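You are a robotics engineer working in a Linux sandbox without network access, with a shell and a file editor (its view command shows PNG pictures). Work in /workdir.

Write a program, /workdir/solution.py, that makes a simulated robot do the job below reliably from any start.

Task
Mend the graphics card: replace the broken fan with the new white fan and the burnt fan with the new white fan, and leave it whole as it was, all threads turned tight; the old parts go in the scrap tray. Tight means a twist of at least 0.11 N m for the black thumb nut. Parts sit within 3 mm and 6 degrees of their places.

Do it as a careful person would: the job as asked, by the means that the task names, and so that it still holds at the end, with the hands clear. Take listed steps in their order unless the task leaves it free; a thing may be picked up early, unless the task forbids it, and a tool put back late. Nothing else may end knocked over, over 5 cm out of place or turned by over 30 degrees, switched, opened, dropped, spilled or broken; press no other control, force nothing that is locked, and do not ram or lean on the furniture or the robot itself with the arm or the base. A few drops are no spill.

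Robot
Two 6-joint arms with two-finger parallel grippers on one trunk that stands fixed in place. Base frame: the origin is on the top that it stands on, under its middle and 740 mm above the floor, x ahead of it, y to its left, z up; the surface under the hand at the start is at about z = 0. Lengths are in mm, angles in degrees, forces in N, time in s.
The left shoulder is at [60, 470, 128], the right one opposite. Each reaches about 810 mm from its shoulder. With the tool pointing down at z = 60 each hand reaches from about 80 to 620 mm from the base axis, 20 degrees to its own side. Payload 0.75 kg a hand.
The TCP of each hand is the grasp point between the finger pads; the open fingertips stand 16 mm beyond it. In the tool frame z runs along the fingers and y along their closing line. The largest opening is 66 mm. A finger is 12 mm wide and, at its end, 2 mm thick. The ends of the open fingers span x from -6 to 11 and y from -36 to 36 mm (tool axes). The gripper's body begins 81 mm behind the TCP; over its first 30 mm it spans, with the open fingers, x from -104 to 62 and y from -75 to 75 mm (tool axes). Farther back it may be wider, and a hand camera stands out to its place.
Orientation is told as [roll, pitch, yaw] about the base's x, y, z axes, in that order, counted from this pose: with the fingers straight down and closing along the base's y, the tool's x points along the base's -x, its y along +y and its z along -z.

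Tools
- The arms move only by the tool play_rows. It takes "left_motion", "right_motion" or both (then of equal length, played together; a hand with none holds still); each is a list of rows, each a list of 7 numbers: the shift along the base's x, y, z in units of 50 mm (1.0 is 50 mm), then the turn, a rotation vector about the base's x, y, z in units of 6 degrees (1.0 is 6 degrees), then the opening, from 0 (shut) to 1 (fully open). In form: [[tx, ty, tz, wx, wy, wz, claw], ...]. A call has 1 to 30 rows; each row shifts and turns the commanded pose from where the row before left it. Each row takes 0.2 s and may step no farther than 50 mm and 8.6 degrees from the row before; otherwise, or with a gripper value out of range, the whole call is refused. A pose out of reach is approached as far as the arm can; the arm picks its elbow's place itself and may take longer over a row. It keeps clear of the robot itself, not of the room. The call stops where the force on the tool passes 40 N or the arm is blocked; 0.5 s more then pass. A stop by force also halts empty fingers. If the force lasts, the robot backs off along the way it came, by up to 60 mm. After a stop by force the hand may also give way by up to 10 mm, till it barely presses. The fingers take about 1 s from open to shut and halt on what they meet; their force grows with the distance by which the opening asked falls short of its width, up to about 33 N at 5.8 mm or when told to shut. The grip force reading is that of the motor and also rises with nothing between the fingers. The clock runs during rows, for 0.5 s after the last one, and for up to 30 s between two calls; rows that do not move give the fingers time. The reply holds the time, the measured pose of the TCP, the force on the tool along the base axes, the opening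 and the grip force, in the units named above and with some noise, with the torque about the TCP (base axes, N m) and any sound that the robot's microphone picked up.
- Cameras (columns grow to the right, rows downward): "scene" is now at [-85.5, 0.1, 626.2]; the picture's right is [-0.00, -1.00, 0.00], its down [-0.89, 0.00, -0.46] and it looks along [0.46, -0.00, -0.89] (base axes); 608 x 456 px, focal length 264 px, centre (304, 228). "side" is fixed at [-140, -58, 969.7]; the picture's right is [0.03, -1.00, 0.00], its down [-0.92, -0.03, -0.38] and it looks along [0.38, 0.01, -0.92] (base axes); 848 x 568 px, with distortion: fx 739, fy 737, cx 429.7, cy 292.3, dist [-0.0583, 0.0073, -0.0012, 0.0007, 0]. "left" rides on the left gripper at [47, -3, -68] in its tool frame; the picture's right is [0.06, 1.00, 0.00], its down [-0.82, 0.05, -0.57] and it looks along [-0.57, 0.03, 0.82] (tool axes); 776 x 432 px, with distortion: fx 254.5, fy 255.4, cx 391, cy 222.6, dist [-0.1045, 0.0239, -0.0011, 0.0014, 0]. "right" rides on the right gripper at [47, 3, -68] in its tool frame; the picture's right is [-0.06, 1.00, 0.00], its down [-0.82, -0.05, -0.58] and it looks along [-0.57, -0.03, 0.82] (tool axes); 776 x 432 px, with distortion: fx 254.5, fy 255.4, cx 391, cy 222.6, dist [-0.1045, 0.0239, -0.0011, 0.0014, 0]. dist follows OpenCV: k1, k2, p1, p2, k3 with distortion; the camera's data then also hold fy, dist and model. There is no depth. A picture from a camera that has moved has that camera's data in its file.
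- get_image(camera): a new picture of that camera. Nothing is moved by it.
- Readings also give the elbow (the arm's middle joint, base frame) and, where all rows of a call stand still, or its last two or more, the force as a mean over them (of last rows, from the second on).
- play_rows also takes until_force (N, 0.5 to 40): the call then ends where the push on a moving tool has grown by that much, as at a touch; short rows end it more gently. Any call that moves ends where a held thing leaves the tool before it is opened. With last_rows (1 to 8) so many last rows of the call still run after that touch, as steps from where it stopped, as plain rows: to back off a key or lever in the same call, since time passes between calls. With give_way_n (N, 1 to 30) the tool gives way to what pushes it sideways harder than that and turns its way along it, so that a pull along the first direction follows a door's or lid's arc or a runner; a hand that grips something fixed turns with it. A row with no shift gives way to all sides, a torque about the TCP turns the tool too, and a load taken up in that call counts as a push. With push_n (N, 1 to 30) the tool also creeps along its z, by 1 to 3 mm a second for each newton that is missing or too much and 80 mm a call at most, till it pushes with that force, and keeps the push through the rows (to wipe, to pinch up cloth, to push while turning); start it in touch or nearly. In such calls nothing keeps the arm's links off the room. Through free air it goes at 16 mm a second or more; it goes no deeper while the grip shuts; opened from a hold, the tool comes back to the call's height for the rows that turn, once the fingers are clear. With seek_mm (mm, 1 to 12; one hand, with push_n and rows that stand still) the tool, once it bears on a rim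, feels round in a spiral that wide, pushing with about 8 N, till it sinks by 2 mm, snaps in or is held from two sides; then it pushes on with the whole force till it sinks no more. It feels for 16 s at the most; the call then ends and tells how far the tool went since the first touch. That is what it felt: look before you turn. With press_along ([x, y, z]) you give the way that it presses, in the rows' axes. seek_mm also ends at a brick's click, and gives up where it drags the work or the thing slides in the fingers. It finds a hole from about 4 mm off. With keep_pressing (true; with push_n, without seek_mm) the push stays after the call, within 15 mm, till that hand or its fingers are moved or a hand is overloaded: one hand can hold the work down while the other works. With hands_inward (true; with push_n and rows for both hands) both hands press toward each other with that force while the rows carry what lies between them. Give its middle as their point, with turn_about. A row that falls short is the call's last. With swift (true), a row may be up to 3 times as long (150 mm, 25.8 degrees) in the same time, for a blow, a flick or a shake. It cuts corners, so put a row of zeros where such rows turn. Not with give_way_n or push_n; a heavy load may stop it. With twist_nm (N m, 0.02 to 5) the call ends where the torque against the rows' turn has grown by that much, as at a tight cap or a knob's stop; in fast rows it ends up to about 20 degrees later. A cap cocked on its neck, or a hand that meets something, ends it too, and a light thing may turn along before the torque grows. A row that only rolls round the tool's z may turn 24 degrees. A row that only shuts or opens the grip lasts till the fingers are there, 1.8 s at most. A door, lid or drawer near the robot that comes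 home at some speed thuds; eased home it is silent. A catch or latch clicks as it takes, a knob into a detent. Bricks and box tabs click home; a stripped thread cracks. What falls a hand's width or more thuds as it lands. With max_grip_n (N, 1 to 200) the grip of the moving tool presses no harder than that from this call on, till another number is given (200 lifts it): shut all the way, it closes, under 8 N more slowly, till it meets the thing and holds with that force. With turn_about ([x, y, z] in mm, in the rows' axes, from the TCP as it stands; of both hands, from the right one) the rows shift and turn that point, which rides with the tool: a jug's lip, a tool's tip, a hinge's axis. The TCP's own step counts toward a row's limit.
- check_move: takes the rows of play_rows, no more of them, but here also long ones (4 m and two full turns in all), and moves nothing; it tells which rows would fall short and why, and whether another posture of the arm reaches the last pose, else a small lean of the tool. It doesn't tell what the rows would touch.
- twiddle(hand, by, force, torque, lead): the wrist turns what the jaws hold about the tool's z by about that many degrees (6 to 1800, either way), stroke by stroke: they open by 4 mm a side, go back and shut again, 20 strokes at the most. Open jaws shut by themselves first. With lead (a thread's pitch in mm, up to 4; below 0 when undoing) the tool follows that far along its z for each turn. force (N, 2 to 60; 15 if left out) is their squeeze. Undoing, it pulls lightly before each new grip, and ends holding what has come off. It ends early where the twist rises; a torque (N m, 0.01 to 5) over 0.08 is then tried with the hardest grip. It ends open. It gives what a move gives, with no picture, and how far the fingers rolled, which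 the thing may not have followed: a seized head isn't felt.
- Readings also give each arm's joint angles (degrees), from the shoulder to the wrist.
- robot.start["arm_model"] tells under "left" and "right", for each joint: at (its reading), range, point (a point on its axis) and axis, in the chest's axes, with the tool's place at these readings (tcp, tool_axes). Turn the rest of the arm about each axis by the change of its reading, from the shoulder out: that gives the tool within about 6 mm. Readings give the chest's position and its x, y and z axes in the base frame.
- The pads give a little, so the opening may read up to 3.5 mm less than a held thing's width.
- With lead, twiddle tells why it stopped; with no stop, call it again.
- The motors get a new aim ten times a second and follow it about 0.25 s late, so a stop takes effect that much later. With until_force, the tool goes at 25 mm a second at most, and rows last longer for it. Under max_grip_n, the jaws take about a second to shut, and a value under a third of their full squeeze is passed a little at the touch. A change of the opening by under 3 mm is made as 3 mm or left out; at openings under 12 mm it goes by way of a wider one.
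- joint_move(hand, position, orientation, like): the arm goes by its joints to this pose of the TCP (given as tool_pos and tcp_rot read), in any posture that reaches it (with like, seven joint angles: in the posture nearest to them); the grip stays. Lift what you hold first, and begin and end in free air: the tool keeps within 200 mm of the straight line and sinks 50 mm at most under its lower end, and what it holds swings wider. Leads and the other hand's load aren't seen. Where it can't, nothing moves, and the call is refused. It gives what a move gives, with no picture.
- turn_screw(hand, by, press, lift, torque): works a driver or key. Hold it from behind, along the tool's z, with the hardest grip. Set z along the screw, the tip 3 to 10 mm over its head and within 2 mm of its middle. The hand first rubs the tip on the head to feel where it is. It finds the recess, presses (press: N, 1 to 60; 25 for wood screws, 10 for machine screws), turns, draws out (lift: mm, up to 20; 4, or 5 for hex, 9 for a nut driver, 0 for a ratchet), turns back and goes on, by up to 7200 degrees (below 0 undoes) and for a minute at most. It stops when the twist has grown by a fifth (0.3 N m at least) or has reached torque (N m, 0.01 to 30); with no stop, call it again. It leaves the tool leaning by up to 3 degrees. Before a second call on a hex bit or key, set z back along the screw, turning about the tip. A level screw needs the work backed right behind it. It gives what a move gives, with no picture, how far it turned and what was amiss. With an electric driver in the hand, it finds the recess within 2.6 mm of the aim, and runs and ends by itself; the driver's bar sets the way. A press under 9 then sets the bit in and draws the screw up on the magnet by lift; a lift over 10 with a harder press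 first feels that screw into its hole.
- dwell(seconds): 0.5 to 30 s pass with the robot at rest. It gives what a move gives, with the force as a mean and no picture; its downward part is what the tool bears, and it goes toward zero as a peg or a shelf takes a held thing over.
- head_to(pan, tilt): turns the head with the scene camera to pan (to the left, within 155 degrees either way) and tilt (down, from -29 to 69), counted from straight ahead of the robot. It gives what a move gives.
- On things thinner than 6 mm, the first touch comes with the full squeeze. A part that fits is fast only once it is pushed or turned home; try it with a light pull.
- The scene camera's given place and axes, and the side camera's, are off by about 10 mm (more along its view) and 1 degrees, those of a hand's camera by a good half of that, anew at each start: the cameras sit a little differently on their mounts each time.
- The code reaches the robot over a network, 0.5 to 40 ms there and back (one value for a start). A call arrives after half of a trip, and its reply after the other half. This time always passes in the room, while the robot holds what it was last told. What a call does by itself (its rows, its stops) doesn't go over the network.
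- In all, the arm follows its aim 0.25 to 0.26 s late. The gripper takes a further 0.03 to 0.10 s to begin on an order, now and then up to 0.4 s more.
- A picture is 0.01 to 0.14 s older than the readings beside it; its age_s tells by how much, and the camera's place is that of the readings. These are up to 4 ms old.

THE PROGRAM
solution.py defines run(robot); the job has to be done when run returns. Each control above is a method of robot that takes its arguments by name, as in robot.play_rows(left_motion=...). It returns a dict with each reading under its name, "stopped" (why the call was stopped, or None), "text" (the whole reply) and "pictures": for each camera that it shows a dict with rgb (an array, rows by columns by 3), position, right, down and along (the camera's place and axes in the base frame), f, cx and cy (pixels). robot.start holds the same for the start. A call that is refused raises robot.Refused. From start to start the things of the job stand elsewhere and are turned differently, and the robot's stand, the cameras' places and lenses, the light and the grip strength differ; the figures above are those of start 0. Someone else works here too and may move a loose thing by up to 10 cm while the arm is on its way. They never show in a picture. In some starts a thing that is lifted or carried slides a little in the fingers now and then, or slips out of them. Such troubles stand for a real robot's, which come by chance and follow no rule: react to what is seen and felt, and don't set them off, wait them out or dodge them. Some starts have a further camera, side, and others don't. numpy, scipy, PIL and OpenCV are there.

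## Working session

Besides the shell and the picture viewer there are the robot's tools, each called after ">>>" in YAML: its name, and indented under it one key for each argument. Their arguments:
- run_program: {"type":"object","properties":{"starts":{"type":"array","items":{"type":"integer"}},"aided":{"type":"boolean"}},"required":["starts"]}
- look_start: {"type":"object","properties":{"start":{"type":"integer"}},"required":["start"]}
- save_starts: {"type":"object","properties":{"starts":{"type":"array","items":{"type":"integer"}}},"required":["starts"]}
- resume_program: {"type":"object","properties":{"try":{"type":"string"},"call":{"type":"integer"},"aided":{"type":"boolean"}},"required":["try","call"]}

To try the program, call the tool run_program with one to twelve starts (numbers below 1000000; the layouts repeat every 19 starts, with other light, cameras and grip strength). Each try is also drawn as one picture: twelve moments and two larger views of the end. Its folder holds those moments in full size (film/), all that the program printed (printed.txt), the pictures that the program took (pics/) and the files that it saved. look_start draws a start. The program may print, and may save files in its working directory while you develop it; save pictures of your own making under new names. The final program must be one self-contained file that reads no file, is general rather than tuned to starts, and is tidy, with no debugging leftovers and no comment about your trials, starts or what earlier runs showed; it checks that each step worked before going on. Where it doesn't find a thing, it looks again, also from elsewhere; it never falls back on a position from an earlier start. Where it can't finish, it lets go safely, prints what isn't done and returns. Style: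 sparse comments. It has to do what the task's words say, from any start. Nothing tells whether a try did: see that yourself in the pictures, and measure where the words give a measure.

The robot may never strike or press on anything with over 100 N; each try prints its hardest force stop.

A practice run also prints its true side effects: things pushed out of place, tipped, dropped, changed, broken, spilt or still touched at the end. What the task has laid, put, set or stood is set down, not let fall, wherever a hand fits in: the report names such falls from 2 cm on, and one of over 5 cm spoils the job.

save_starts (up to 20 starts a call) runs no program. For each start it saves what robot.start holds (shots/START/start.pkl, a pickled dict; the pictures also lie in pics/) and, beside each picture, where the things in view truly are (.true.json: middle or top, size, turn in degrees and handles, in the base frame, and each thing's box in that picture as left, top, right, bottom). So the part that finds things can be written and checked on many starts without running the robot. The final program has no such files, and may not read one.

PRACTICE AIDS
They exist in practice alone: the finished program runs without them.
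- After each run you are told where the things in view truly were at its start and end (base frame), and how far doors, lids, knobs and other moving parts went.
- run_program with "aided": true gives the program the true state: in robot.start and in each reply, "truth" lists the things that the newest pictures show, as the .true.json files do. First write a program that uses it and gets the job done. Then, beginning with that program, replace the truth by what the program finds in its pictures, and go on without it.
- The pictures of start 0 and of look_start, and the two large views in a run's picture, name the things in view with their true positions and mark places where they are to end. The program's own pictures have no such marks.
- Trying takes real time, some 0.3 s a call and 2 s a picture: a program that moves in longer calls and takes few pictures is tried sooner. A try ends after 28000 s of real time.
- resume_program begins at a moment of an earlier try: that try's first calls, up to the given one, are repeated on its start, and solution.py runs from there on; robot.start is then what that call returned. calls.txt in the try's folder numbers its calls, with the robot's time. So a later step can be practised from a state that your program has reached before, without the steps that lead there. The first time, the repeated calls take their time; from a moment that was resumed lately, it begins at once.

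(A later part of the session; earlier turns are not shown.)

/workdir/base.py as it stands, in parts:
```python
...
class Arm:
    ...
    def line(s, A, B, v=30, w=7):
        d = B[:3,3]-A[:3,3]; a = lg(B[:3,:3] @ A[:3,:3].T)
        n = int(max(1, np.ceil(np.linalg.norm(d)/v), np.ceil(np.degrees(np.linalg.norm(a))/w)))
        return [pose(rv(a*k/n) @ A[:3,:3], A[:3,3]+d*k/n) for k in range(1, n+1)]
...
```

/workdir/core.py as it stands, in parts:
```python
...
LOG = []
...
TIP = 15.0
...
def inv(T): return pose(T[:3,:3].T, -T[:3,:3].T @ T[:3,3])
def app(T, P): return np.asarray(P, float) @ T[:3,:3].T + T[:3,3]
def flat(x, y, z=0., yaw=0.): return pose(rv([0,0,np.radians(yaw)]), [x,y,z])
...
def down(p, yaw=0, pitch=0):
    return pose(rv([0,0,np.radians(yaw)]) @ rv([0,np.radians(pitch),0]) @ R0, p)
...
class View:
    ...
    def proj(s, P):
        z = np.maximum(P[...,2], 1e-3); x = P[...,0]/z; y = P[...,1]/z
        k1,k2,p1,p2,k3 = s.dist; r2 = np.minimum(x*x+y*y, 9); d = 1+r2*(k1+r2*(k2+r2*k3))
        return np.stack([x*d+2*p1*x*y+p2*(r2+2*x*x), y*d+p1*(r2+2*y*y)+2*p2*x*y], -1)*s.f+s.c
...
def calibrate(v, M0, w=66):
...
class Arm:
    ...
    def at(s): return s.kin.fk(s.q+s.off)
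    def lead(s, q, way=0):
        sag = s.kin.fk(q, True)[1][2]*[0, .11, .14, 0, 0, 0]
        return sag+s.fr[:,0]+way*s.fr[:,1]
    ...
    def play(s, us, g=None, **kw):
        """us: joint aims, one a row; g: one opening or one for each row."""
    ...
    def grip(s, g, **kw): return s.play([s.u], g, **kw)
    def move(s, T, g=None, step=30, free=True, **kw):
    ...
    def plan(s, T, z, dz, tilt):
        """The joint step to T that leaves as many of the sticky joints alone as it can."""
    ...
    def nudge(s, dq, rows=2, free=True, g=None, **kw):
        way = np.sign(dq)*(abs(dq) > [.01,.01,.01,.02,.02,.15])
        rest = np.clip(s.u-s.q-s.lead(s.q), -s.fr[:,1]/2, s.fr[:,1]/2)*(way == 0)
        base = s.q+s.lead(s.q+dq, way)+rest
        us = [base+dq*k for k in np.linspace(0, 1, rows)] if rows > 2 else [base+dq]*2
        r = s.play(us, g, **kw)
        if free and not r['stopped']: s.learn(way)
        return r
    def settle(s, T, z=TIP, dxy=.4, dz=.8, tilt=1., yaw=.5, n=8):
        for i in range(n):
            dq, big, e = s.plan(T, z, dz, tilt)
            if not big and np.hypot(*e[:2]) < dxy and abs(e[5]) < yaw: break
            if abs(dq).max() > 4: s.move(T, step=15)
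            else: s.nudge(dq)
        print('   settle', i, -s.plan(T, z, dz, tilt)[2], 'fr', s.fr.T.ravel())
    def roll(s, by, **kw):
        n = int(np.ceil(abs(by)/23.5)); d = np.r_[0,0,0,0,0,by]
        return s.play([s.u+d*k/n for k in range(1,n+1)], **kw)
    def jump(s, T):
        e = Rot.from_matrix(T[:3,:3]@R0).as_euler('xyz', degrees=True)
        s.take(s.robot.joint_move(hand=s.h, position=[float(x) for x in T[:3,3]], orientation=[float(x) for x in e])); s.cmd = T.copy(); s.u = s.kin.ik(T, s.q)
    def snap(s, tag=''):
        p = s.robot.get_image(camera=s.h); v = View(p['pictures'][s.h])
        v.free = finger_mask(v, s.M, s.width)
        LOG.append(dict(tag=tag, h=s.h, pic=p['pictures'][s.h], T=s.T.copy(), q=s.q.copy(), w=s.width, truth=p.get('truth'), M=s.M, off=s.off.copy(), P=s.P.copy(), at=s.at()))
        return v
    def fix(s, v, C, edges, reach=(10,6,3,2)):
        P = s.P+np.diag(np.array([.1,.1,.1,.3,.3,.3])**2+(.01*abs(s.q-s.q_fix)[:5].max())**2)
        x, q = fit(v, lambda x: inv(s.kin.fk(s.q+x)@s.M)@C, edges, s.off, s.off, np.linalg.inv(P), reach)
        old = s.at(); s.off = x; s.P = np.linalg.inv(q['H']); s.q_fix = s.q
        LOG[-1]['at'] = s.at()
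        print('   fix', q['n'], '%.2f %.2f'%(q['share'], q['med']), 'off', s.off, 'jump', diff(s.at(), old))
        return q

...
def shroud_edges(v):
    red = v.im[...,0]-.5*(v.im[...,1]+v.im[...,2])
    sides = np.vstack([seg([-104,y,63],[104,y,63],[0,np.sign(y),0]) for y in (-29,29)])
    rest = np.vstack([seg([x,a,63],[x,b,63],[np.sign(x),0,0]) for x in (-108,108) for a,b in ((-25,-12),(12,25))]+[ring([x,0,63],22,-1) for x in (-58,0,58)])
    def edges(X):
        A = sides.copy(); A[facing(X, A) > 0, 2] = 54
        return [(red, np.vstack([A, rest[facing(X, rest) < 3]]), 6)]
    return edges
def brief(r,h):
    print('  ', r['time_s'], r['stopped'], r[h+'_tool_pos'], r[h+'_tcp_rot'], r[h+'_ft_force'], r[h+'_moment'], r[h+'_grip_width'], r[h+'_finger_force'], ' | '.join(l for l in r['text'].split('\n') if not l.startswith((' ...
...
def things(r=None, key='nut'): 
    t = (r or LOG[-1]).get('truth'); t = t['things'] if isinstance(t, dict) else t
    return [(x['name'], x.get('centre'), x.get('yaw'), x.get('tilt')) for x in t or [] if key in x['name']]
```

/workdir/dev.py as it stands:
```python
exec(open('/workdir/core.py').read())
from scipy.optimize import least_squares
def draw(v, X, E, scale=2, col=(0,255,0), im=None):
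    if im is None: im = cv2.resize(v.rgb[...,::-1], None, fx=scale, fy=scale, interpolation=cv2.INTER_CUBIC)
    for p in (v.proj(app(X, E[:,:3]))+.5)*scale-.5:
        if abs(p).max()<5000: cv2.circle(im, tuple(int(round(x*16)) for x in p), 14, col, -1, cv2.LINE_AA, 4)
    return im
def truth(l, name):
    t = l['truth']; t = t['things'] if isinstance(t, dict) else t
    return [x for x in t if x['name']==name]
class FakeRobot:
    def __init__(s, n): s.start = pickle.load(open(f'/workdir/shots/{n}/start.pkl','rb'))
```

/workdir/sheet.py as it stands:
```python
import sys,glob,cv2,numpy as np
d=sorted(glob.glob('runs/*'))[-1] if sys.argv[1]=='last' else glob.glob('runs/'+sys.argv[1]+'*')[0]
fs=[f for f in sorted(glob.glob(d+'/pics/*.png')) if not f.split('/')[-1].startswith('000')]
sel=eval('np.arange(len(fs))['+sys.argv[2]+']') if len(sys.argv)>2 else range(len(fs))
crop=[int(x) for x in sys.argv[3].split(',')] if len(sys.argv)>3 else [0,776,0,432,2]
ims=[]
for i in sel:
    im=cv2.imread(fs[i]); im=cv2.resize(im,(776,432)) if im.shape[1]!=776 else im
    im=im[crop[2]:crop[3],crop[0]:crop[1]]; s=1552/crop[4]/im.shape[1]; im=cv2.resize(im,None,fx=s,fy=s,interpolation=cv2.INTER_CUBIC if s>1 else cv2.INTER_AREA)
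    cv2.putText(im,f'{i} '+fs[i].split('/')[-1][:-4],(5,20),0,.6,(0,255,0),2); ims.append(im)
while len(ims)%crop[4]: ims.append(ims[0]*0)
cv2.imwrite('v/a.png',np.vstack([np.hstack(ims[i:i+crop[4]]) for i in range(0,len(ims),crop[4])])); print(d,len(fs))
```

View /workdir/v/a.png

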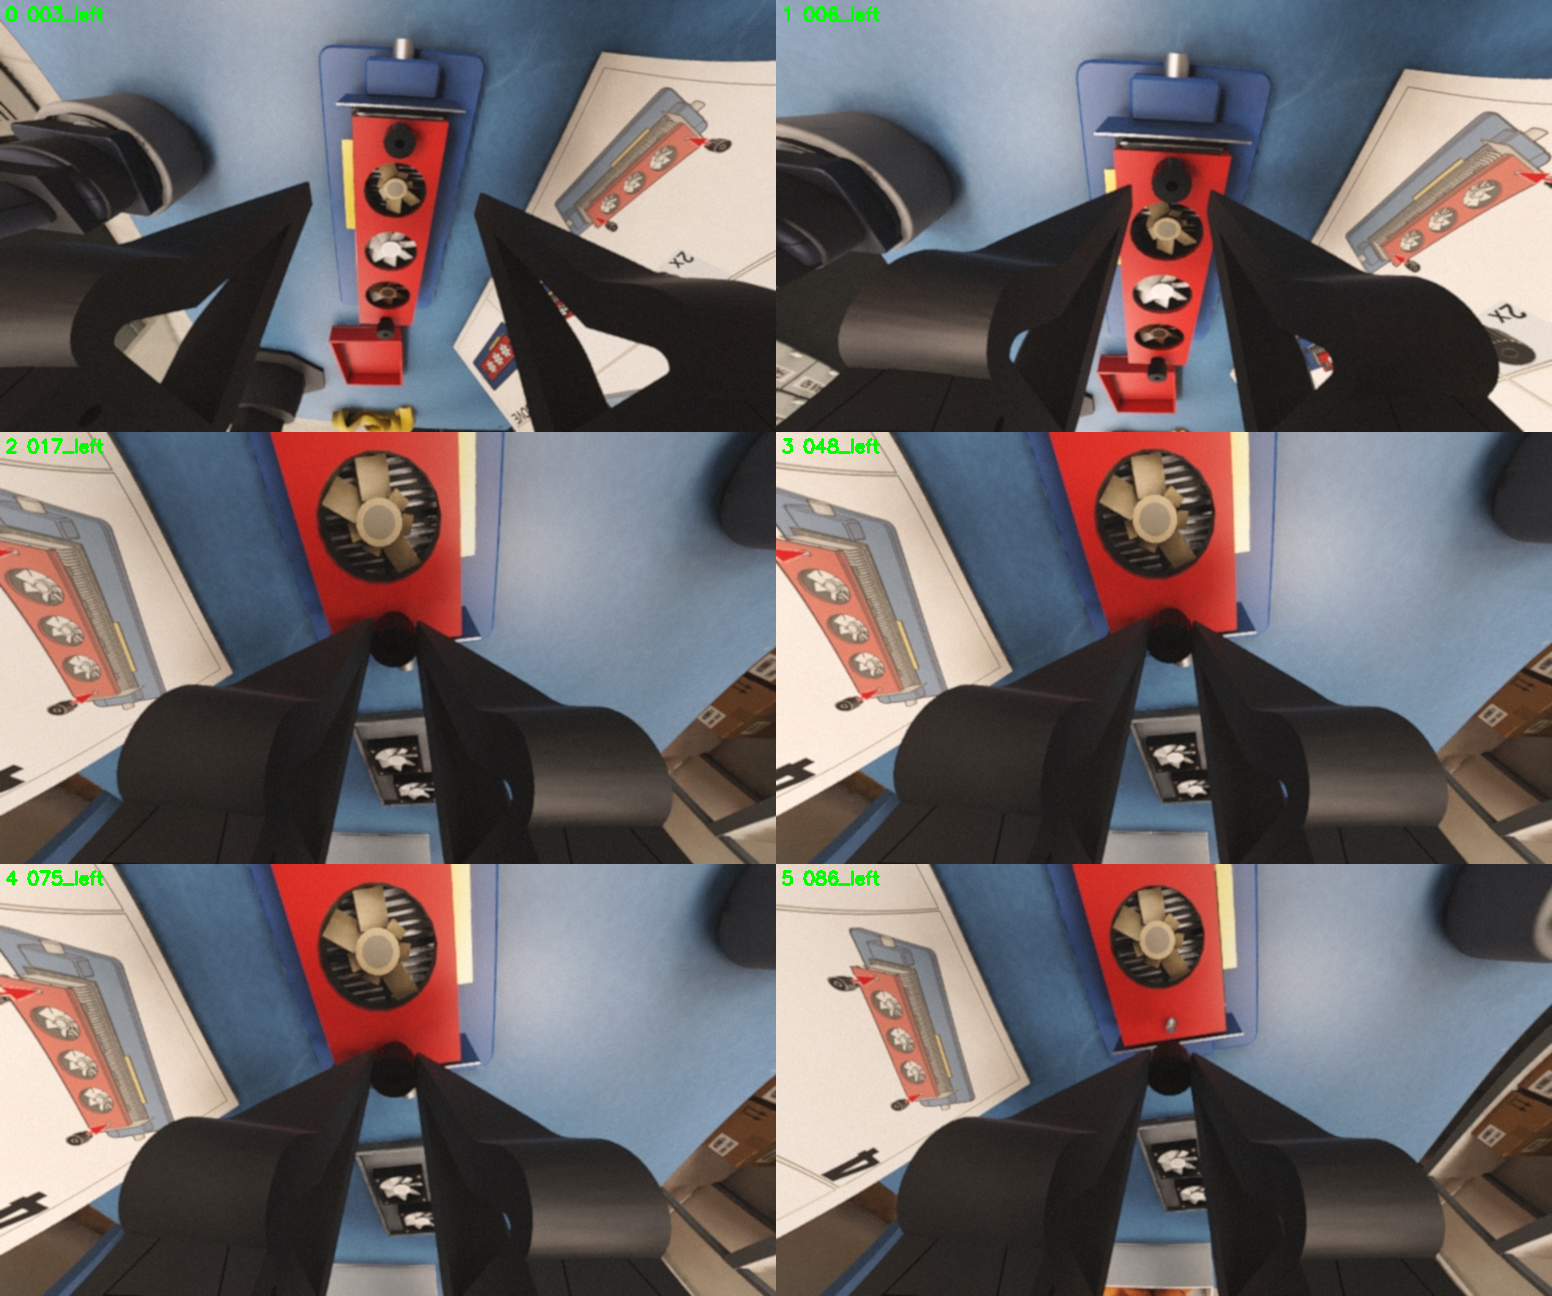

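```bash
cd /workdir && python - <<'E'
s=open('core.py').read()
s=s.replace('''    def roll(s, by''','''    def relax(s, **kw): return s.play([s.q+s.lead(s.q)], **kw)
    def sink(s, by, z=TIP, **kw):
        """Straight down (up if below 0) by the shoulder and wrist alone; returns how far it went."""
        F = s.at(); T = flat(0, 0, -by)@F
        s.nudge(s.plan(T, z, .05, 9)[0], rows=2+int(abs(by)/2.5), free=False, **kw)
        return F[2,3]-s.at()[2,3]
    def roll(s, by''')
open('core.py','w').write(s)
E
cp core.py solution.py && cat >> solution.py <<'E'
def unscrew(a,C,X):
    Ci=inv(C); yaw=0 if X<0 else 180; sg=1 if a.h=='left' else -1
    a.move(C@down([X,0,220],yaw))
    a.move(C@down([X,0,150],yaw))
    v=a.snap('hi'); a.fix(v,C,shroud_edges(v),(24,16,10,6,3,2))
    a.move(C@down([X,0,112],yaw), g=.45)
    v=a.snap('lo'); a.fix(v,C,shroud_edges(v))
    a.roll(-150*sg-a.u[5])
    def goal(z):
        T=Ci@a.at(); return C@down([X,0,z],np.degrees(np.arctan2(-T[0,1],T[1,1])))
    a.settle(goal(112),dz=2)
    zt=74.5
    a.move(goal(zt+TIP),step=10)
    for k in range(14):
        a.settle(goal(zt+TIP),dxy=.6,dz=1)
        a.grip(0); a.roll(300*sg)
        if k>4:
            up=-a.sink(-5); print('PULL',k,up,things(a.r))
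            if up>3: break
            a.relax()
        a.grip(.45); a.roll(-150*sg-a.u[5]); zt+=.65
    a.move(goal(125),step=10); a.roll(-a.u[5])
def put(a,T,g):
    a.move(flat(0,0,90)@T); a.move(flat(0,0,6)@T,step=12)
    for k in range(5):
        d=a.sink(8); print('sink',d,a.at()[2,3],a.r[a.h+'_ft_force'])
        if d<5.5: break
    a.relax(); a.snap('put'); a.grip(g); a.move(flat(0,0,30)@a.at(),step=10); a.snap('put30'); a.move(flat(0,0,50)@a.at()); a.snap('put80'); print(things(key=''))
def main(robot):
    C=flat(241,-37,0,-85); Ci=inv(C)
    a = Arm(robot,'left'); b=Arm(robot,'right')
    for x in (a,b):
        x.M,q = calibrate(View(robot.start['pictures'][x.h]), x.M0); x.jump(x.T)
    unscrew(a,C,-99)
    put(a,down([345,230,27],-60),.6)
    a.move(down([290,330,240]))
    unscrew(b,C,99)
    put(b,down([110,-210,27],90),.6)
    b.move(down([290,-330,240]))
    a.move(C@down([0,0,200]),g=1); a.move(C@down([0,0,120]))
    v=a.snap('s120'); a.fix(v,C,shroud_edges(v),(16,10,6,3,2))
    a.settle(C@down([0,0,90])); v=a.snap('s90'); a.fix(v,C,shroud_edges(v))
    a.settle(C@down([0,0,90])); a.move(C@down([0,0,55+TIP]),step=8); a.settle(C@down([0,0,55+TIP]))
    v=a.snap('s70'); a.fix(v,C,shroud_edges(v))
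    a.grip(0); brief(a.r,'left'); a.snap('gripped')
    for k in range(3):
        print(a.sink(-5), things(a.r,'shroud')); brief(a.r,'left')
    a.snap('lift')
    a.move(C@down([0,0,110]),step=10); a.snap('lift2')
    put(a,down([125,170,1+TIP],-90),1)
    for X,z in ((-99,160),(-58,130),(0,130),(-58,95),(0,95),(-99,110)):
        a.move(flat(0,0,20)@C@down([X,0,z])); a.move(C@down([X,0,z])); a.snap('bare')
    for X,Y,z,yaw in ((-58,30,120,90),(-58,-30,120,-90),(0,30,150,90),(0,-50,110,-90)):
        a.jump(C@down([X,Y,z+40],yaw)); a.move(C@down([X,Y,z],yaw)); a.snap('bare')
    a.move(down([230,270,200],-85));a.move(down([230,270,120],-85)); a.snap('spares')
    a.move(down([219,310,60],-85)); a.snap('spares')
    a.move(down([290,330,240]))
    for x in (a,b): LOG.append(dict(tag='state',h=x.h,st={k:v for k,v in x.__dict__.items() if k not in('robot','r','kin')}))
    LOG.append(dict(tag='scene',pic=robot.get_image(camera='scene')['pictures']['scene']))
E
```

```text
(no output)
```

>>> run_program:
  starts: [0]
  aided: true

```text
start 0: the program ran to its end; ended at 332 s after 253 calls; force stops 0; side effects: none; picture: runs/010_start0/film.png
truly, at the start (base frame, mm): clamped graphics card middle [241.0, -37.0, 36.0], turned -85.0 degrees; white fan middle [219.0, 310.0, 10.0], turned -85.0 degrees; white fan middle [241.0, -37.0, 54.0], turned -85.0 degrees; white fan middle [239.0, 243.0, 10.0], turned -173.0 degrees; red shroud middle [241.0, -37.0, 59.0], turned -85.0 degrees; black thumb nut middle [232.0, 62.0, 72.0], turned -85.0 degrees; black thumb nut middle [250.0, -135.0, 72.0], turned -85.0 degrees; broken fan middle [236.0, 21.0, 54.0], turned -85.0 degrees; burnt fan middle [246.0, -95.0, 54.0], turned -85.0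 degrees; vga scrap top [248.0, -337.0, 4.0], turned -79.0 degrees; graphics card leaflet middle [475.0, -76.0, 133.0], turned -89.0 degrees; scrap tray middle [248.0, -337.0, 14.0], turned -79.0 degrees; spares tray middle [223.0, 268.0, 6.0], turned -85.0 degrees
truly, at the end (base frame, mm): clamped graphics card middle [241.0, -37.0, 36.0], turned -85.0 degrees; white fan middle [219.0, 310.0, 10.0], turned -85.0 degrees; white fan middle [241.0, -37.0, 54.0], turned -85.0 degrees; white fan middle [239.0, 243.0, 10.0], turned -173.0 degrees; red shroud middle [124.0, 170.0, 5.0], turned -90.0 degrees; black thumb nut middle [343.0, 232.0, 9.0], turned 6.0 degrees; black thumb nut middle [112.0, -214.0, 9.0], turned 21.0 degrees; broken fan middle [235.0, 21.0, 54.0], turned -85.0 degrees; burnt fan middle [246.0, -95.0, 54.0], turned -85.0 degrees; vga scrap top [248.0, -337.0, 4.0], turned -79.0 degrees; scrap tray middle [248.0, -337.0, 14.0], turned -79.0 degrees; spares tray middle [223.0, 268.0, 6.0], turned -85.0 degrees; orange staff t-shirt middle [327.0, 597.0, 48.0], its own corners (two of the hem, then the upper outer ends) [[336.0, 503.0, 8.0], [308.0, 607.0, 6.0], [457.0, 517.0, 16.0], [268.0, 528.0, 5.0]], the middle of its top edge [360.0, 708.0, 8.0], 12% lying open; graphics card leaflet middle [475.0, -76.0, 133.0], turned -89.0 degrees; wash basket middle [350.0, 605.0, 35.0], turned -90.0 degrees; yellow cloth middle [293.0, -687.0, 18.0], its own corners [[178.0, -702.0, 2.0], [280.0, -682.0, 1.0], [345.0, -609.0, 6.0], [255.0, -739.0, 2.0]], 22% lying open
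humb nut', [112.0, -214.0, 9.0], 21.0, 0), ('broken fan', [235.0, 21.0, 54.0], -85.0, 0), ('burnt fan', [246.0, -95.0, 54.0], -85.0, 0), ('vga scrap', None, -79.0, None), ('scrap tray', [248.0, -337.0, 14.0], -79.0, 0), ('spares tray', [223.0, 268.0, 6.0], -85.0, 0), ('orange staff t-shirt', [327.0, 597.0, 48.0], None, None), ('wash basket', [350.0, 605.0, 35.0], -90.0, 0), ('graphics card leaflet', [475.0, -76.0, 133.0], -89.0, 0)]
   fix 155 1.00 0.09 off [ 0.19  0.25 -0.3   0.58 -0.97 -0.11] jump [ 0.6   0.46  0.51  0.03 -0.21  0.3 ]
   settle 7 [ 0.03  0.39  1.75 -0.53 -0.05 -0.15] fr [-0.12 -0.47  0.81 -0.01 -0.13 -0.18  0.36  0.7   0.43  0.06  0.06  0.34]
   fix 151 1.00 0.08 off [ 0.25  0.21 -0.27  0.54 -1.   -0.  ] jump [-0.4  -0.13  0.14 -0.01 -0.05  0.04]
   settle 7 [-0.12  0.51 -0.69 -0.74 -0.21 -0.1 ] fr [-0.12 -0.28  0.81 -0.05 -0.02 -0.18  0.36  0.71  0.43  0.06  0.07  0.34]
   settle 7 [ 0.27 -0.72 -0.19 -0.85 -0.13 -0.07] fr [-0.12 -0.39  0.43 -0.03 -0.   -0.18  0.36  0.73  0.41  0.07  0.08  0.34]
   fix 133 0.96 0.08 off [ 0.32  0.25 -0.38  0.43 -0.92  0.01] jump [-0.14 -0.24  0.27  0.04 -0.1  -0.07]
   274.8 None [243.9, -31.9, 70.4] [0.4, 0.3, -84.9] [3.8, -9.5, 0.2] [0.12, 0.08, 0.01] 57.2 32.4 
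-3.712861824501857 [('red shroud', [241.0, -36.0, 62.0], -85.0, 0)]
   276.2 None [243.8, -31.4, 74.1] [0.4, 0.2, -84.9] [2.0, -6.4, -2.0] [-0.06, -0.09, 0.02] 57.2 32.5 
-1.0937220303310653 [('red shroud', [241.0, -36.0, 64.0], -85.0, 0)]
   277.6 None [243.7, -31.2, 75.2] [0.4, 0.3, -84.9] [1.4, -5.2, -5.3] [-0.08, -0.08, 0.04] 57.2 32.6 
-1.3169571767383843 [('red shroud', [241.0, -36.0, 65.0], -85.0, 0)]
   278.9 None [243.5, -31.1, 76.5] [0.5, 0.1, -84.9] [1.9, -6.8, -5.2] [0.07, -0.04, 0.03] 57.2 32.9 
sink 3.0107825209060195 16.561418233089512 [-0.4, 4.8, 19.0]
[('clamped graphics card', [241.0, -37.0, 36.0], -85.0, 0), ('white fan', [219.0, 310.0, 10.0], -85.0, 0), ('white fan', [241.0, -37.0, 54.0], -85.0, 0), ('white fan', [239.0, 243.0, 10.0], -173.0, 0), ('red shroud', [124.0, 170.0, 5.0], -90.0, 0), ('black thumb nut', [343.0, 232.0, 9.0], 6.0, 0), ('black thumb nut', [112.0, -214.0, 9.0], 21.0, 0), ('broken fan', [235.0, 21.0, 54.0], -85.0, 0), ('burnt fan', [246.0, -95.0, 54.0], -85.0, 0), ('vga scrap', None, -79.0, None), ('spares tray', [223.0, 268.0, 6.0], -85.0, 0), ('scrap tray', [248.0, -337.0, 14.0], -79.0, 0), ('graphics card leaflet', [475.0, -76.0, 133.0], -89.0, 0), ('yellow cloth', [293.0, -687.0, 18.0], None, None)]
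```

```bash
cd /workdir; grep -E "settle|PULL|fix|sink" runs/010_start0/printed.txt | cut -c1-170; python sheet.py last 8:16; cp v/a.png v/b.png; python sheet.py last 16:24; cp v/a.png v/c.png;  python sheet.py last 24:32; tail -1 runs/010_start0/calls.txt
```

```text
   fix 195 0.99 0.15 off [ 0.06  0.38 -0.39  0.89 -0.95 -0.45] jump [-1.29 -6.12 -0.86 -1.23  0.43 -0.37]
   fix 144 0.94 0.10 off [ 0.19  0.36 -0.41  0.78 -0.94 -0.4 ] jump [-0.58 -0.28  0.22  0.02 -0.1  -0.11]
   settle 4 [-0.24 -0.02  0.34 -0.14 -0.1  -0.1 ] fr [ 0.09 -0.28  0.21 -0.09 -0.03  0.04  0.37  0.79  0.35  0.05  0.04  0.34]
   settle 7 [-0.56  0.75 -1.95  0.41  0.11  0.1 ] fr [ 0.09 -0.29  0.3  -0.02  0.07  0.04  0.37  0.72  0.36  0.06  0.03  0.34]
   settle 1 [-0.23  0.13  0.44 -0.01  0.04 -0.2 ] fr [ 0.09 -0.27  0.3  -0.04  0.07  0.04  0.37  0.71  0.36  0.06  0.03  0.34]
   settle 2 [ 0.33 -0.21  0.7  -0.19 -0.19 -0.09] fr [ 0.09 -0.28  0.3  -0.03  0.06  0.07  0.37  0.69  0.36  0.05  0.03  0.35]
   settle 4 [ 0.15  0.33 -0.16 -0.03 -0.31  0.1 ] fr [ 0.09 -0.23  0.3   0.02  0.02  0.04  0.37  0.69  0.36  0.05  0.04  0.37]
   settle 2 [ 0.01 -0.54 -0.09 -0.27 -0.14  0.01] fr [ 0.09 -0.25  0.3   0.05  0.03  0.04  0.37  0.7   0.36  0.05  0.04  0.37]
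   settle 2 [-0.1  -0.2   0.15 -0.13 -0.11 -0.  ] fr [ 0.09 -0.25  0.3  -0.01  0.02  0.02  0.37  0.7   0.36  0.06  0.04  0.36]
PULL 5 -0.000313043394584156 [('black thumb nut', [232.0, 62.0, 76.0], -90.0, 0), ('black thumb nut', [250.0, -135.0, 72.0], -85.0, 0)]
   settle 1 [ 0.55 -0.23 -0.19 -0.26 -0.28 -0.3 ] fr [ 0.09 -0.25  0.3   0.01  0.05  0.02  0.37  0.7   0.36  0.06  0.04  0.36]
PULL 6 -0.00032642195921539496 [('black thumb nut', [232.0, 62.0, 77.0], -155.0, 0), ('black thumb nut', [250.0, -135.0, 72.0], -85.0, 0)]
   settle 1 [ 0.05 -0.45 -0.14 -0.31 -0.36 -0.4 ] fr [ 0.09 -0.25  0.3   0.    0.1   0.02  0.37  0.7   0.36  0.06  0.04  0.36]
PULL 7 5.436821589429968 [('black thumb nut', [232.0, 62.0, 83.0], 147.0, 2), ('black thumb nut', [250.0, -135.0, 72.0], -85.0, 0)]
sink 4.729452931750217 26.912229393005333 [-3.3, 2.8, 8.6]
   fix 195 1.00 0.10 off [-0.03  0.52 -0.17 -1.18  1.29 -2.75] jump [ 1.91 -5.11 -2.53 -2.   -0.14  2.99]
   fix 156 0.99 0.14 off [-0.27  0.76 -0.51 -0.97  1.6  -3.01] jump [ 1.16  0.14  0.11 -0.08  0.27 -0.06]
   settle 7 [ 0.73  0.82 -0.58 -0.05  0.46  0.1 ] fr [-0.14 -0.08  0.11 -0.07  0.14  0.12  0.31  0.63  0.31  0.06  0.04  0.41]
   settle 7 [ 0.12  0.57  0.46 -0.04  0.38 -0.1 ] fr [-0.06 -0.12  0.18 -0.05 -0.13  0.2   0.35  0.63  0.32  0.07  0.06  0.44]
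   settle 7 [ 1.23 -0.31 -0.36 -0.33 -0.24 -0.11] fr [-0.06 -0.12  0.18 -0.08 -0.11  0.17  0.35  0.63  0.32  0.08  0.06  0.45]
   settle 0 [ 0.32  0.27 -0.7  -0.43 -0.15 -0.  ] fr [-0.06 -0.12  0.18 -0.08 -0.11  0.17  0.35  0.63  0.32  0.08  0.06  0.45]
   settle 1 [ 0.09 -0.36 -0.93 -0.53 -0.05 -0.4 ] fr [-0.06 -0.19  0.18 -0.08 -0.12  0.17  0.35  0.7   0.32  0.08  0.06  0.45]
   settle 1 [ 0.01  0.39  0.38 -0.03 -0.14 -0.39] fr [-0.06 -0.19  0.18 -0.1  -0.12  0.17  0.35  0.7   0.32  0.07  0.06  0.45]
   settle 1 [ 0.4   0.43  0.62  0.07 -0.44 -0.4 ] fr [-0.06 -0.19  0.18 -0.08 -0.07  0.17  0.35  0.7   0.32  0.08  0.06  0.45]
PULL 5 0.09331271742487957 [('black thumb nut', [343.0, 232.0, 9.0], 6.0, 0), ('black thumb nut', [250.0, -135.0, 76.0], -93.0, 0)]
   settle 0 [ 0.45  0.39  0.86  0.28 -0.61  0.  ] fr [-0.06 -0.19  0.18 -0.08 -0.07  0.17  0.35  0.7   0.32  0.08  0.06  0.45]
PULL 6 0.1021481255921799 [('black thumb nut', [343.0, 232.0, 9.0], 6.0, 0), ('black thumb nut', [250.0, -135.0, 77.0], -156.0, 0)]
   settle 4 [ 0.57  0.01  0.54 -0.02 -0.63 -0.  ] fr [-0.06 -0.17  0.18 -0.01  0.02  0.21  0.35  0.71  0.32  0.07  0.06  0.45]
PULL 7 4.612378856155743 [('black thumb nut', [343.0, 232.0, 9.0], 6.0, 0), ('black thumb nut', [249.0, -137.0, 81.0], 144.0, 0)]
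sink 3.862144120834728 26.67607857556243 [-0.8, -11.2, 20.8]
   fix 155 1.00 0.09 off [ 0.19  0.25 -0.3   0.58 -0.97 -0.11] jump [ 0.6   0.46  0.51  0.03 -0.21  0.3 ]
   settle 7 [ 0.03  0.39  1.75 -0.53 -0.05 -0.15] fr [-0.12 -0.47  0.81 -0.01 -0.13 -0.18  0.36  0.7   0.43  0.06  0.06  0.34]
   fix 151 1.00 0.08 off [ 0.25  0.21 -0.27  0.54 -1.   -0.  ] jump [-0.4  -0.13  0.14 -0.01 -0.05  0.04]
   settle 7 [-0.12  0.51 -0.69 -0.74 -0.21 -0.1 ] fr [-0.12 -0.28  0.81 -0.05 -0.02 -0.18  0.36  0.71  0.43  0.06  0.07  0.34]
   settle 7 [ 0.27 -0.72 -0.19 -0.85 -0.13 -0.07] fr [-0.12 -0.39  0.43 -0.03 -0.   -0.18  0.36  0.73  0.41  0.07  0.08  0.34]
   fix 133 0.96 0.08 off [ 0.32  0.25 -0.38  0.43 -0.92  0.01] jump [-0.14 -0.24  0.27  0.04 -0.1  -0.07]
sink 3.0107825209060195 16.561418233089512 [-0.4, 4.8, 19.0]
runs/010_start0 32
runs/010_start0 32
runs/010_start0 32
253 331.8 s get_image
```

View /workdir/v/c.png

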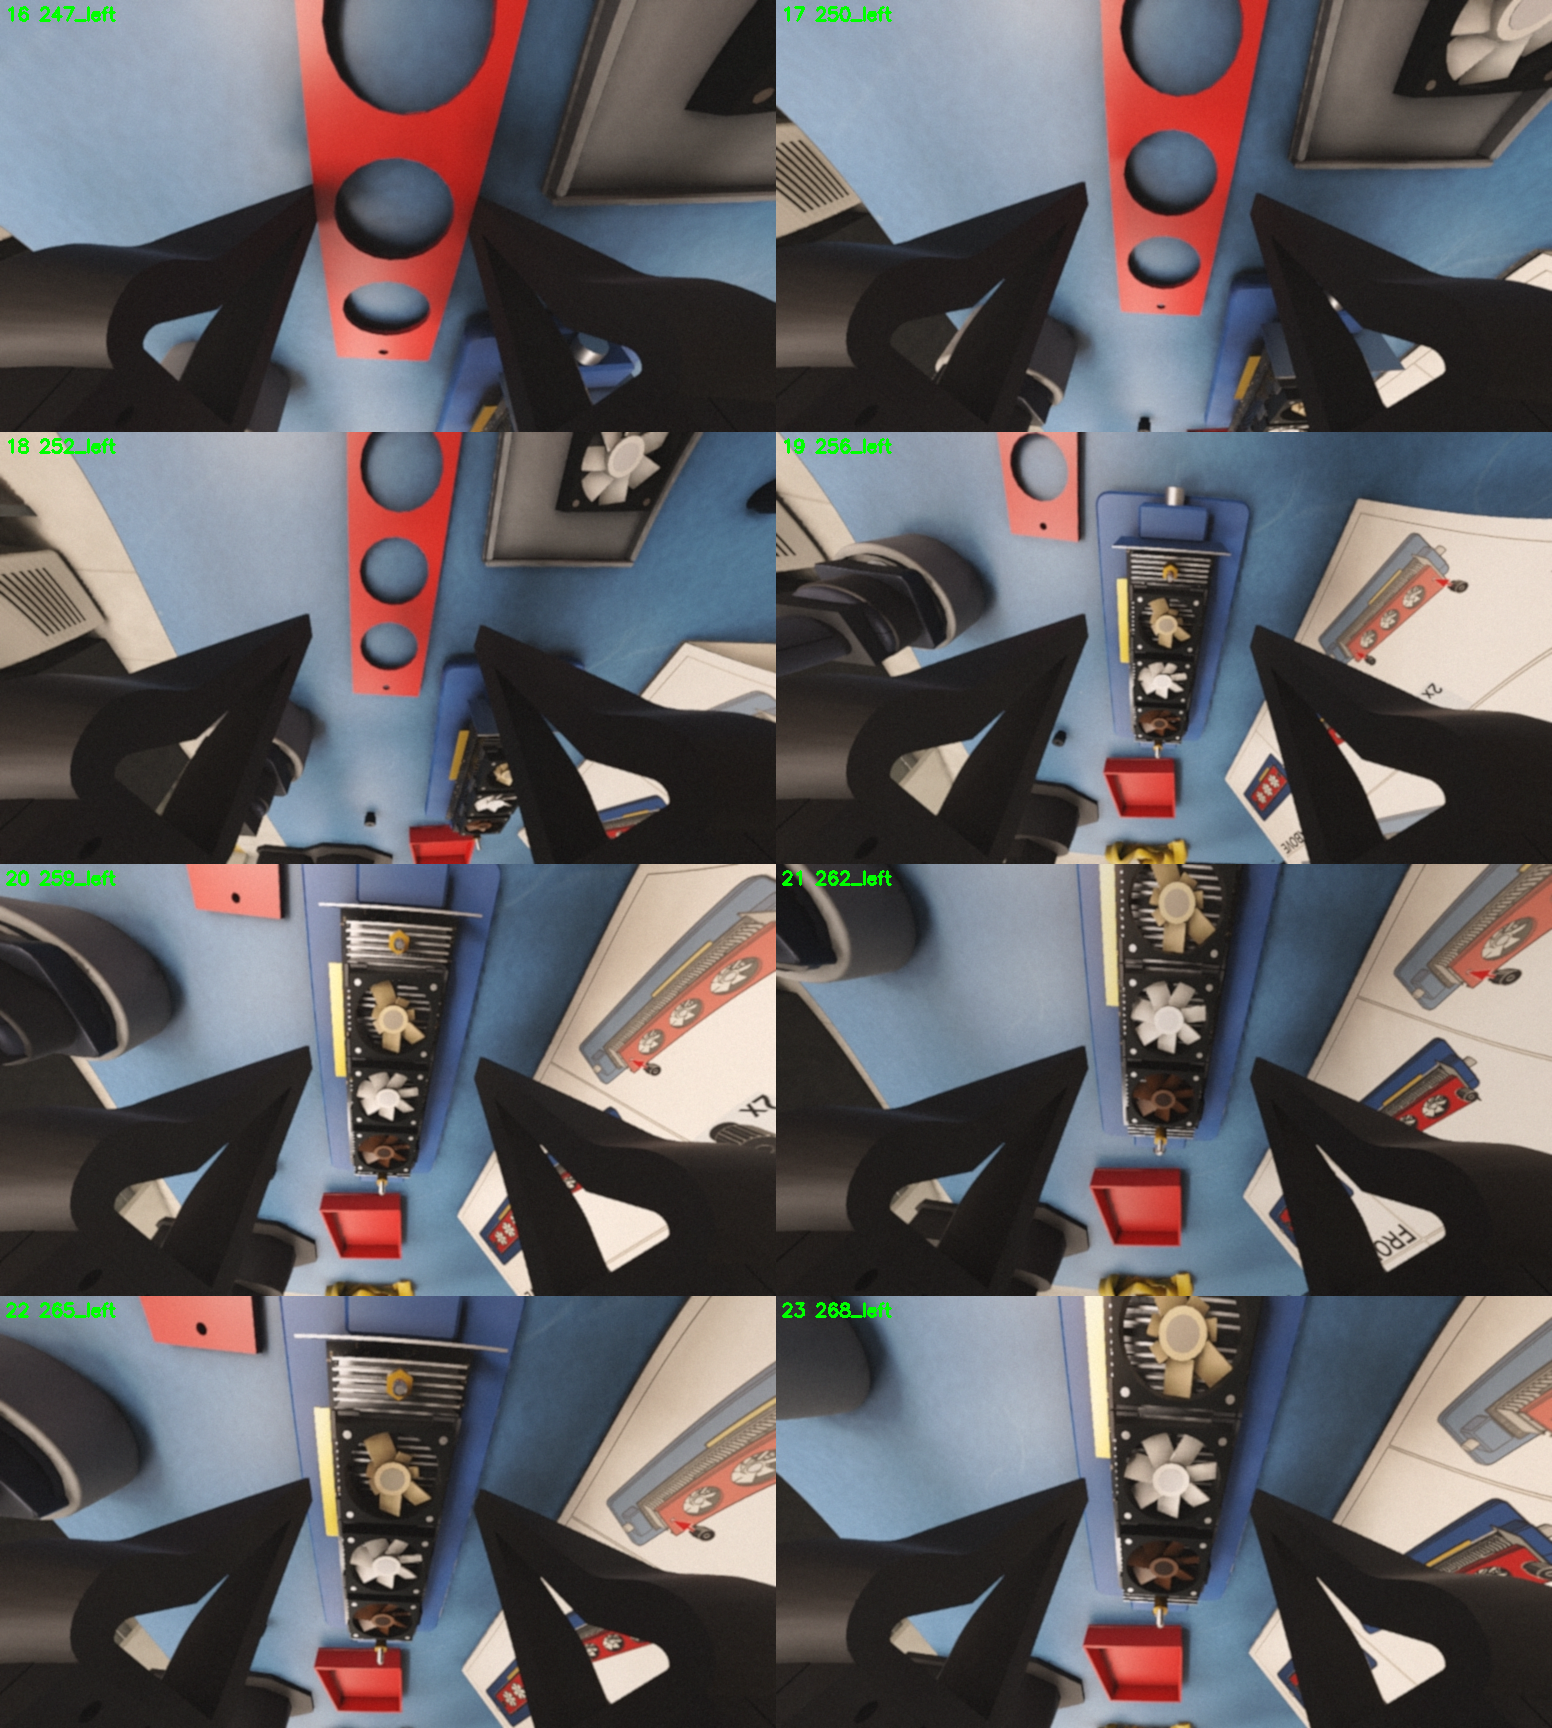

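View /workdir/v/a.png

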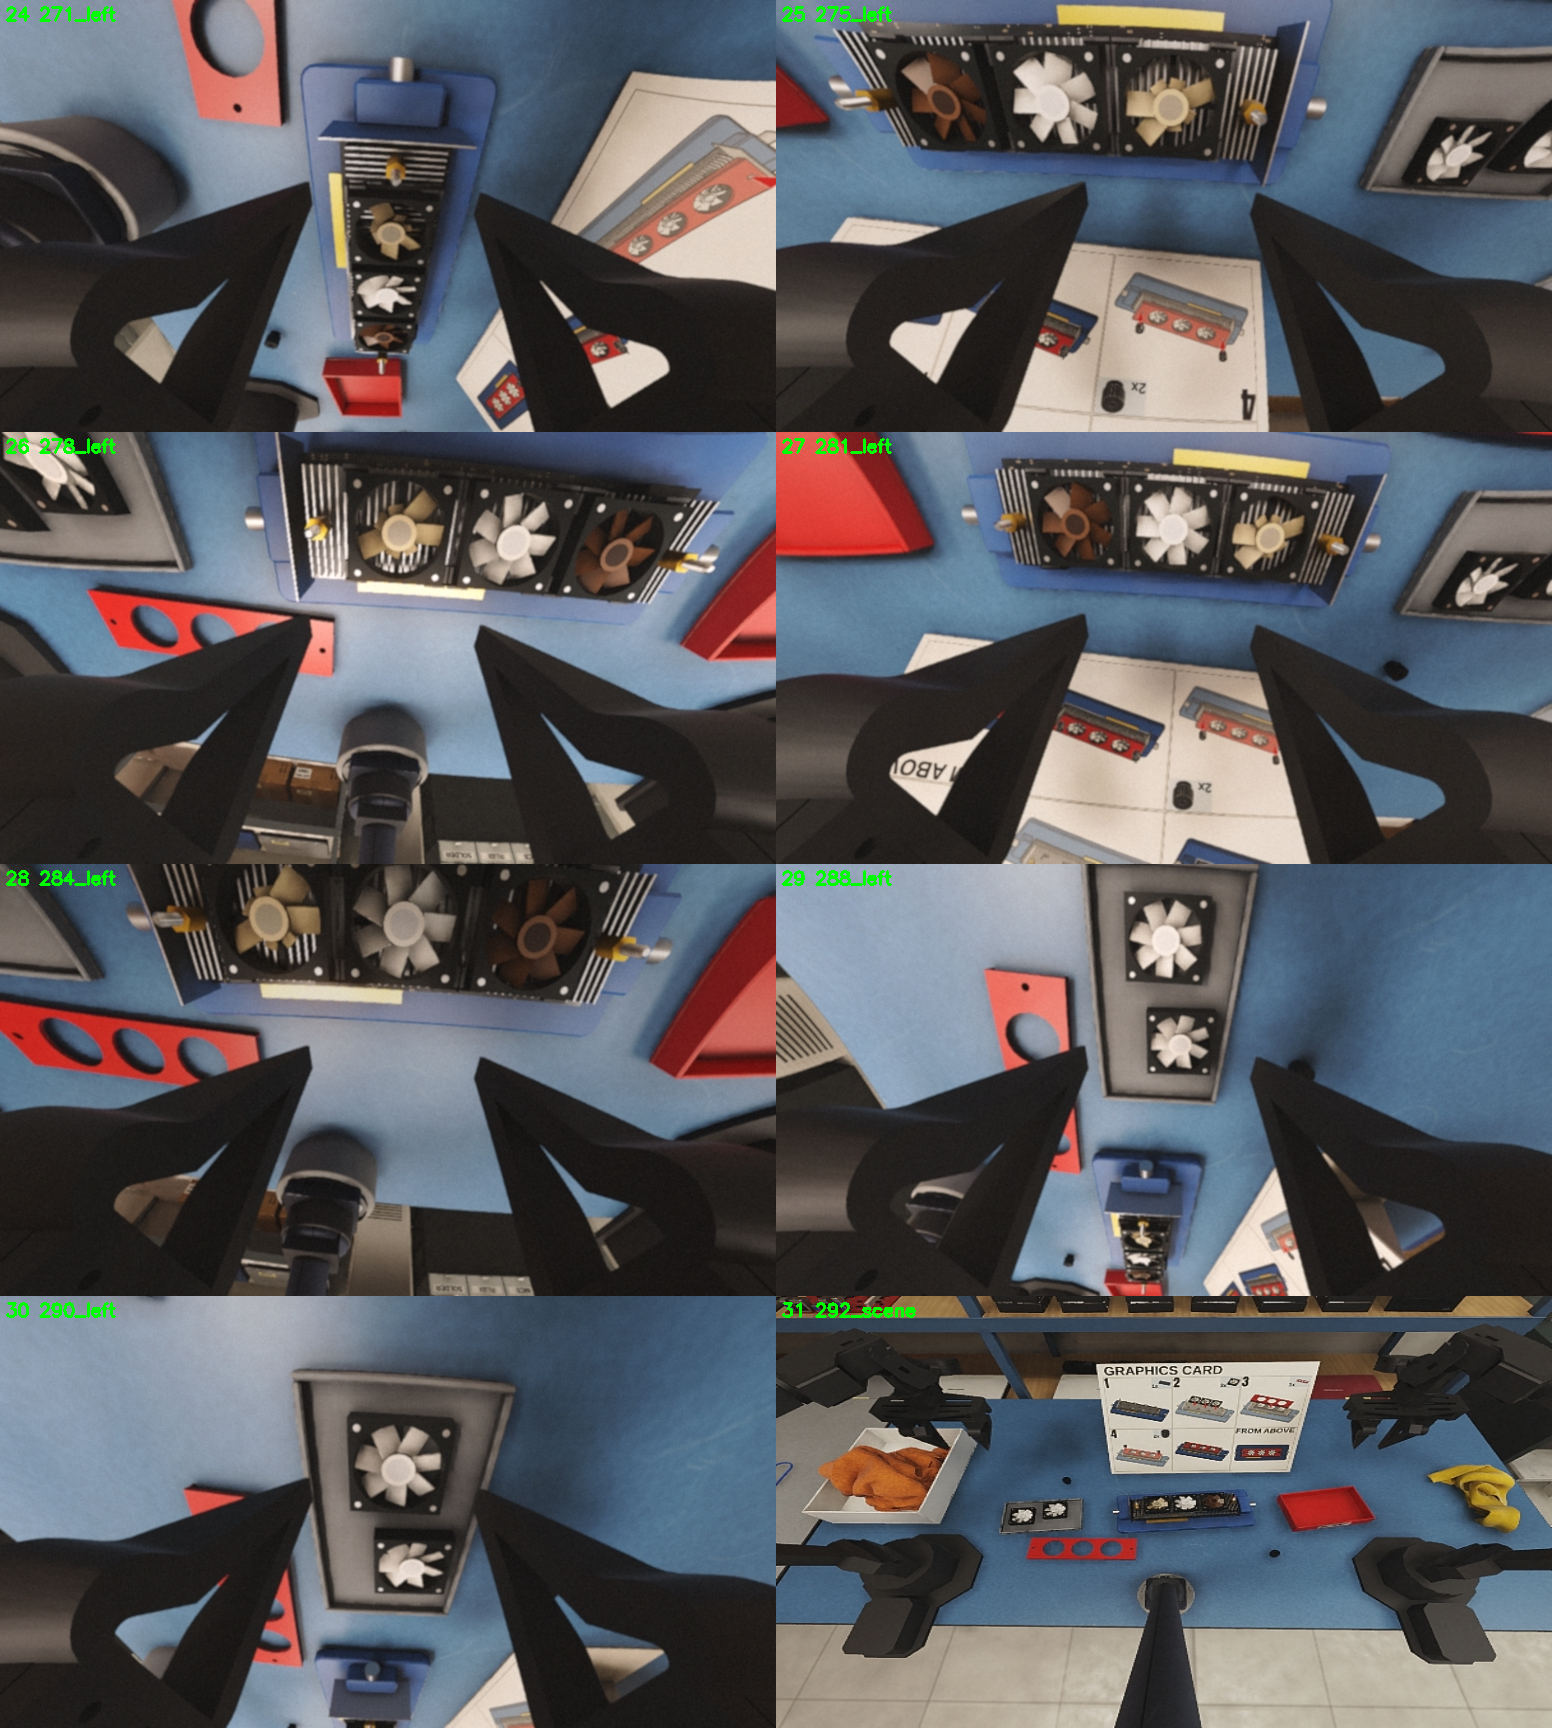

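```bash
cd /workdir && cat > ortho.py <<'E'
exec(open('/workdir/dev.py').read())
def ortho(v, X, z, x0,x1,y0,y1, s=6, gamma=.6):
    xs=np.arange(x0,x1,1/s); ys=np.arange(y1,y0,-1/s); G=np.stack(np.meshgrid(xs,ys)+[np.full((len(ys),len(xs)),z)],-1) if isinstance(np.meshgrid(xs,ys),list) else np.stack(list(np.meshgrid(xs,ys))+[np.full((len(ys),len(xs)),z)],-1)
    uv=v.proj(app(X,G)).astype(np.float32)
    im=cv2.remap(v.rgb[...,::-1].copy(),uv[...,0],uv[...,1],cv2.INTER_CUBIC)
    im=(255*(im/255.)**gamma).astype(np.uint8)
    for x in range(int(np.ceil(x0/10))*10,int(x1),10): cv2.line(im,(int((x-x0)*s),0),(int((x-x0)*s),8),(0,255,0)); cv2.putText(im,str(x),(int((x-x0)*s)-8,20),0,.35,(0,255,0))
    for y in range(int(np.ceil(y0/10))*10,int(y1),10): cv2.line(im,(0,int((y1-y)*s)),(8,int((y1-y)*s)),(0,255,0)); cv2.putText(im,str(y),(10,int((y1-y)*s)+4),0,.35,(0,255,0))
    return im
E
python - <<'E'
exec(open('/workdir/ortho.py').read())
L=pickle.load(open('/workdir/runs/010_start0/log.pkl','rb'))
C=flat(241,-37,0,-85)
ims=[]
for i in (22,23,25,28):
    l=L[i]; v=View(l['pic']); X=inv(l['at']@l['M'])@C
    print(i,inv(X)[:3,3])
    ims.append(ortho(v,X,52,-125,125,-42,42,6,.5))
cv2.imwrite('/workdir/v/a.png',np.vstack(ims))
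E
```

```text
22 [-111.54   -2.7   167.31]
23 [-52.92  -3.73 166.1 ]
25 [-55.81 -24.25 188.84]
28 [ -3.03   2.58 181.62]
```

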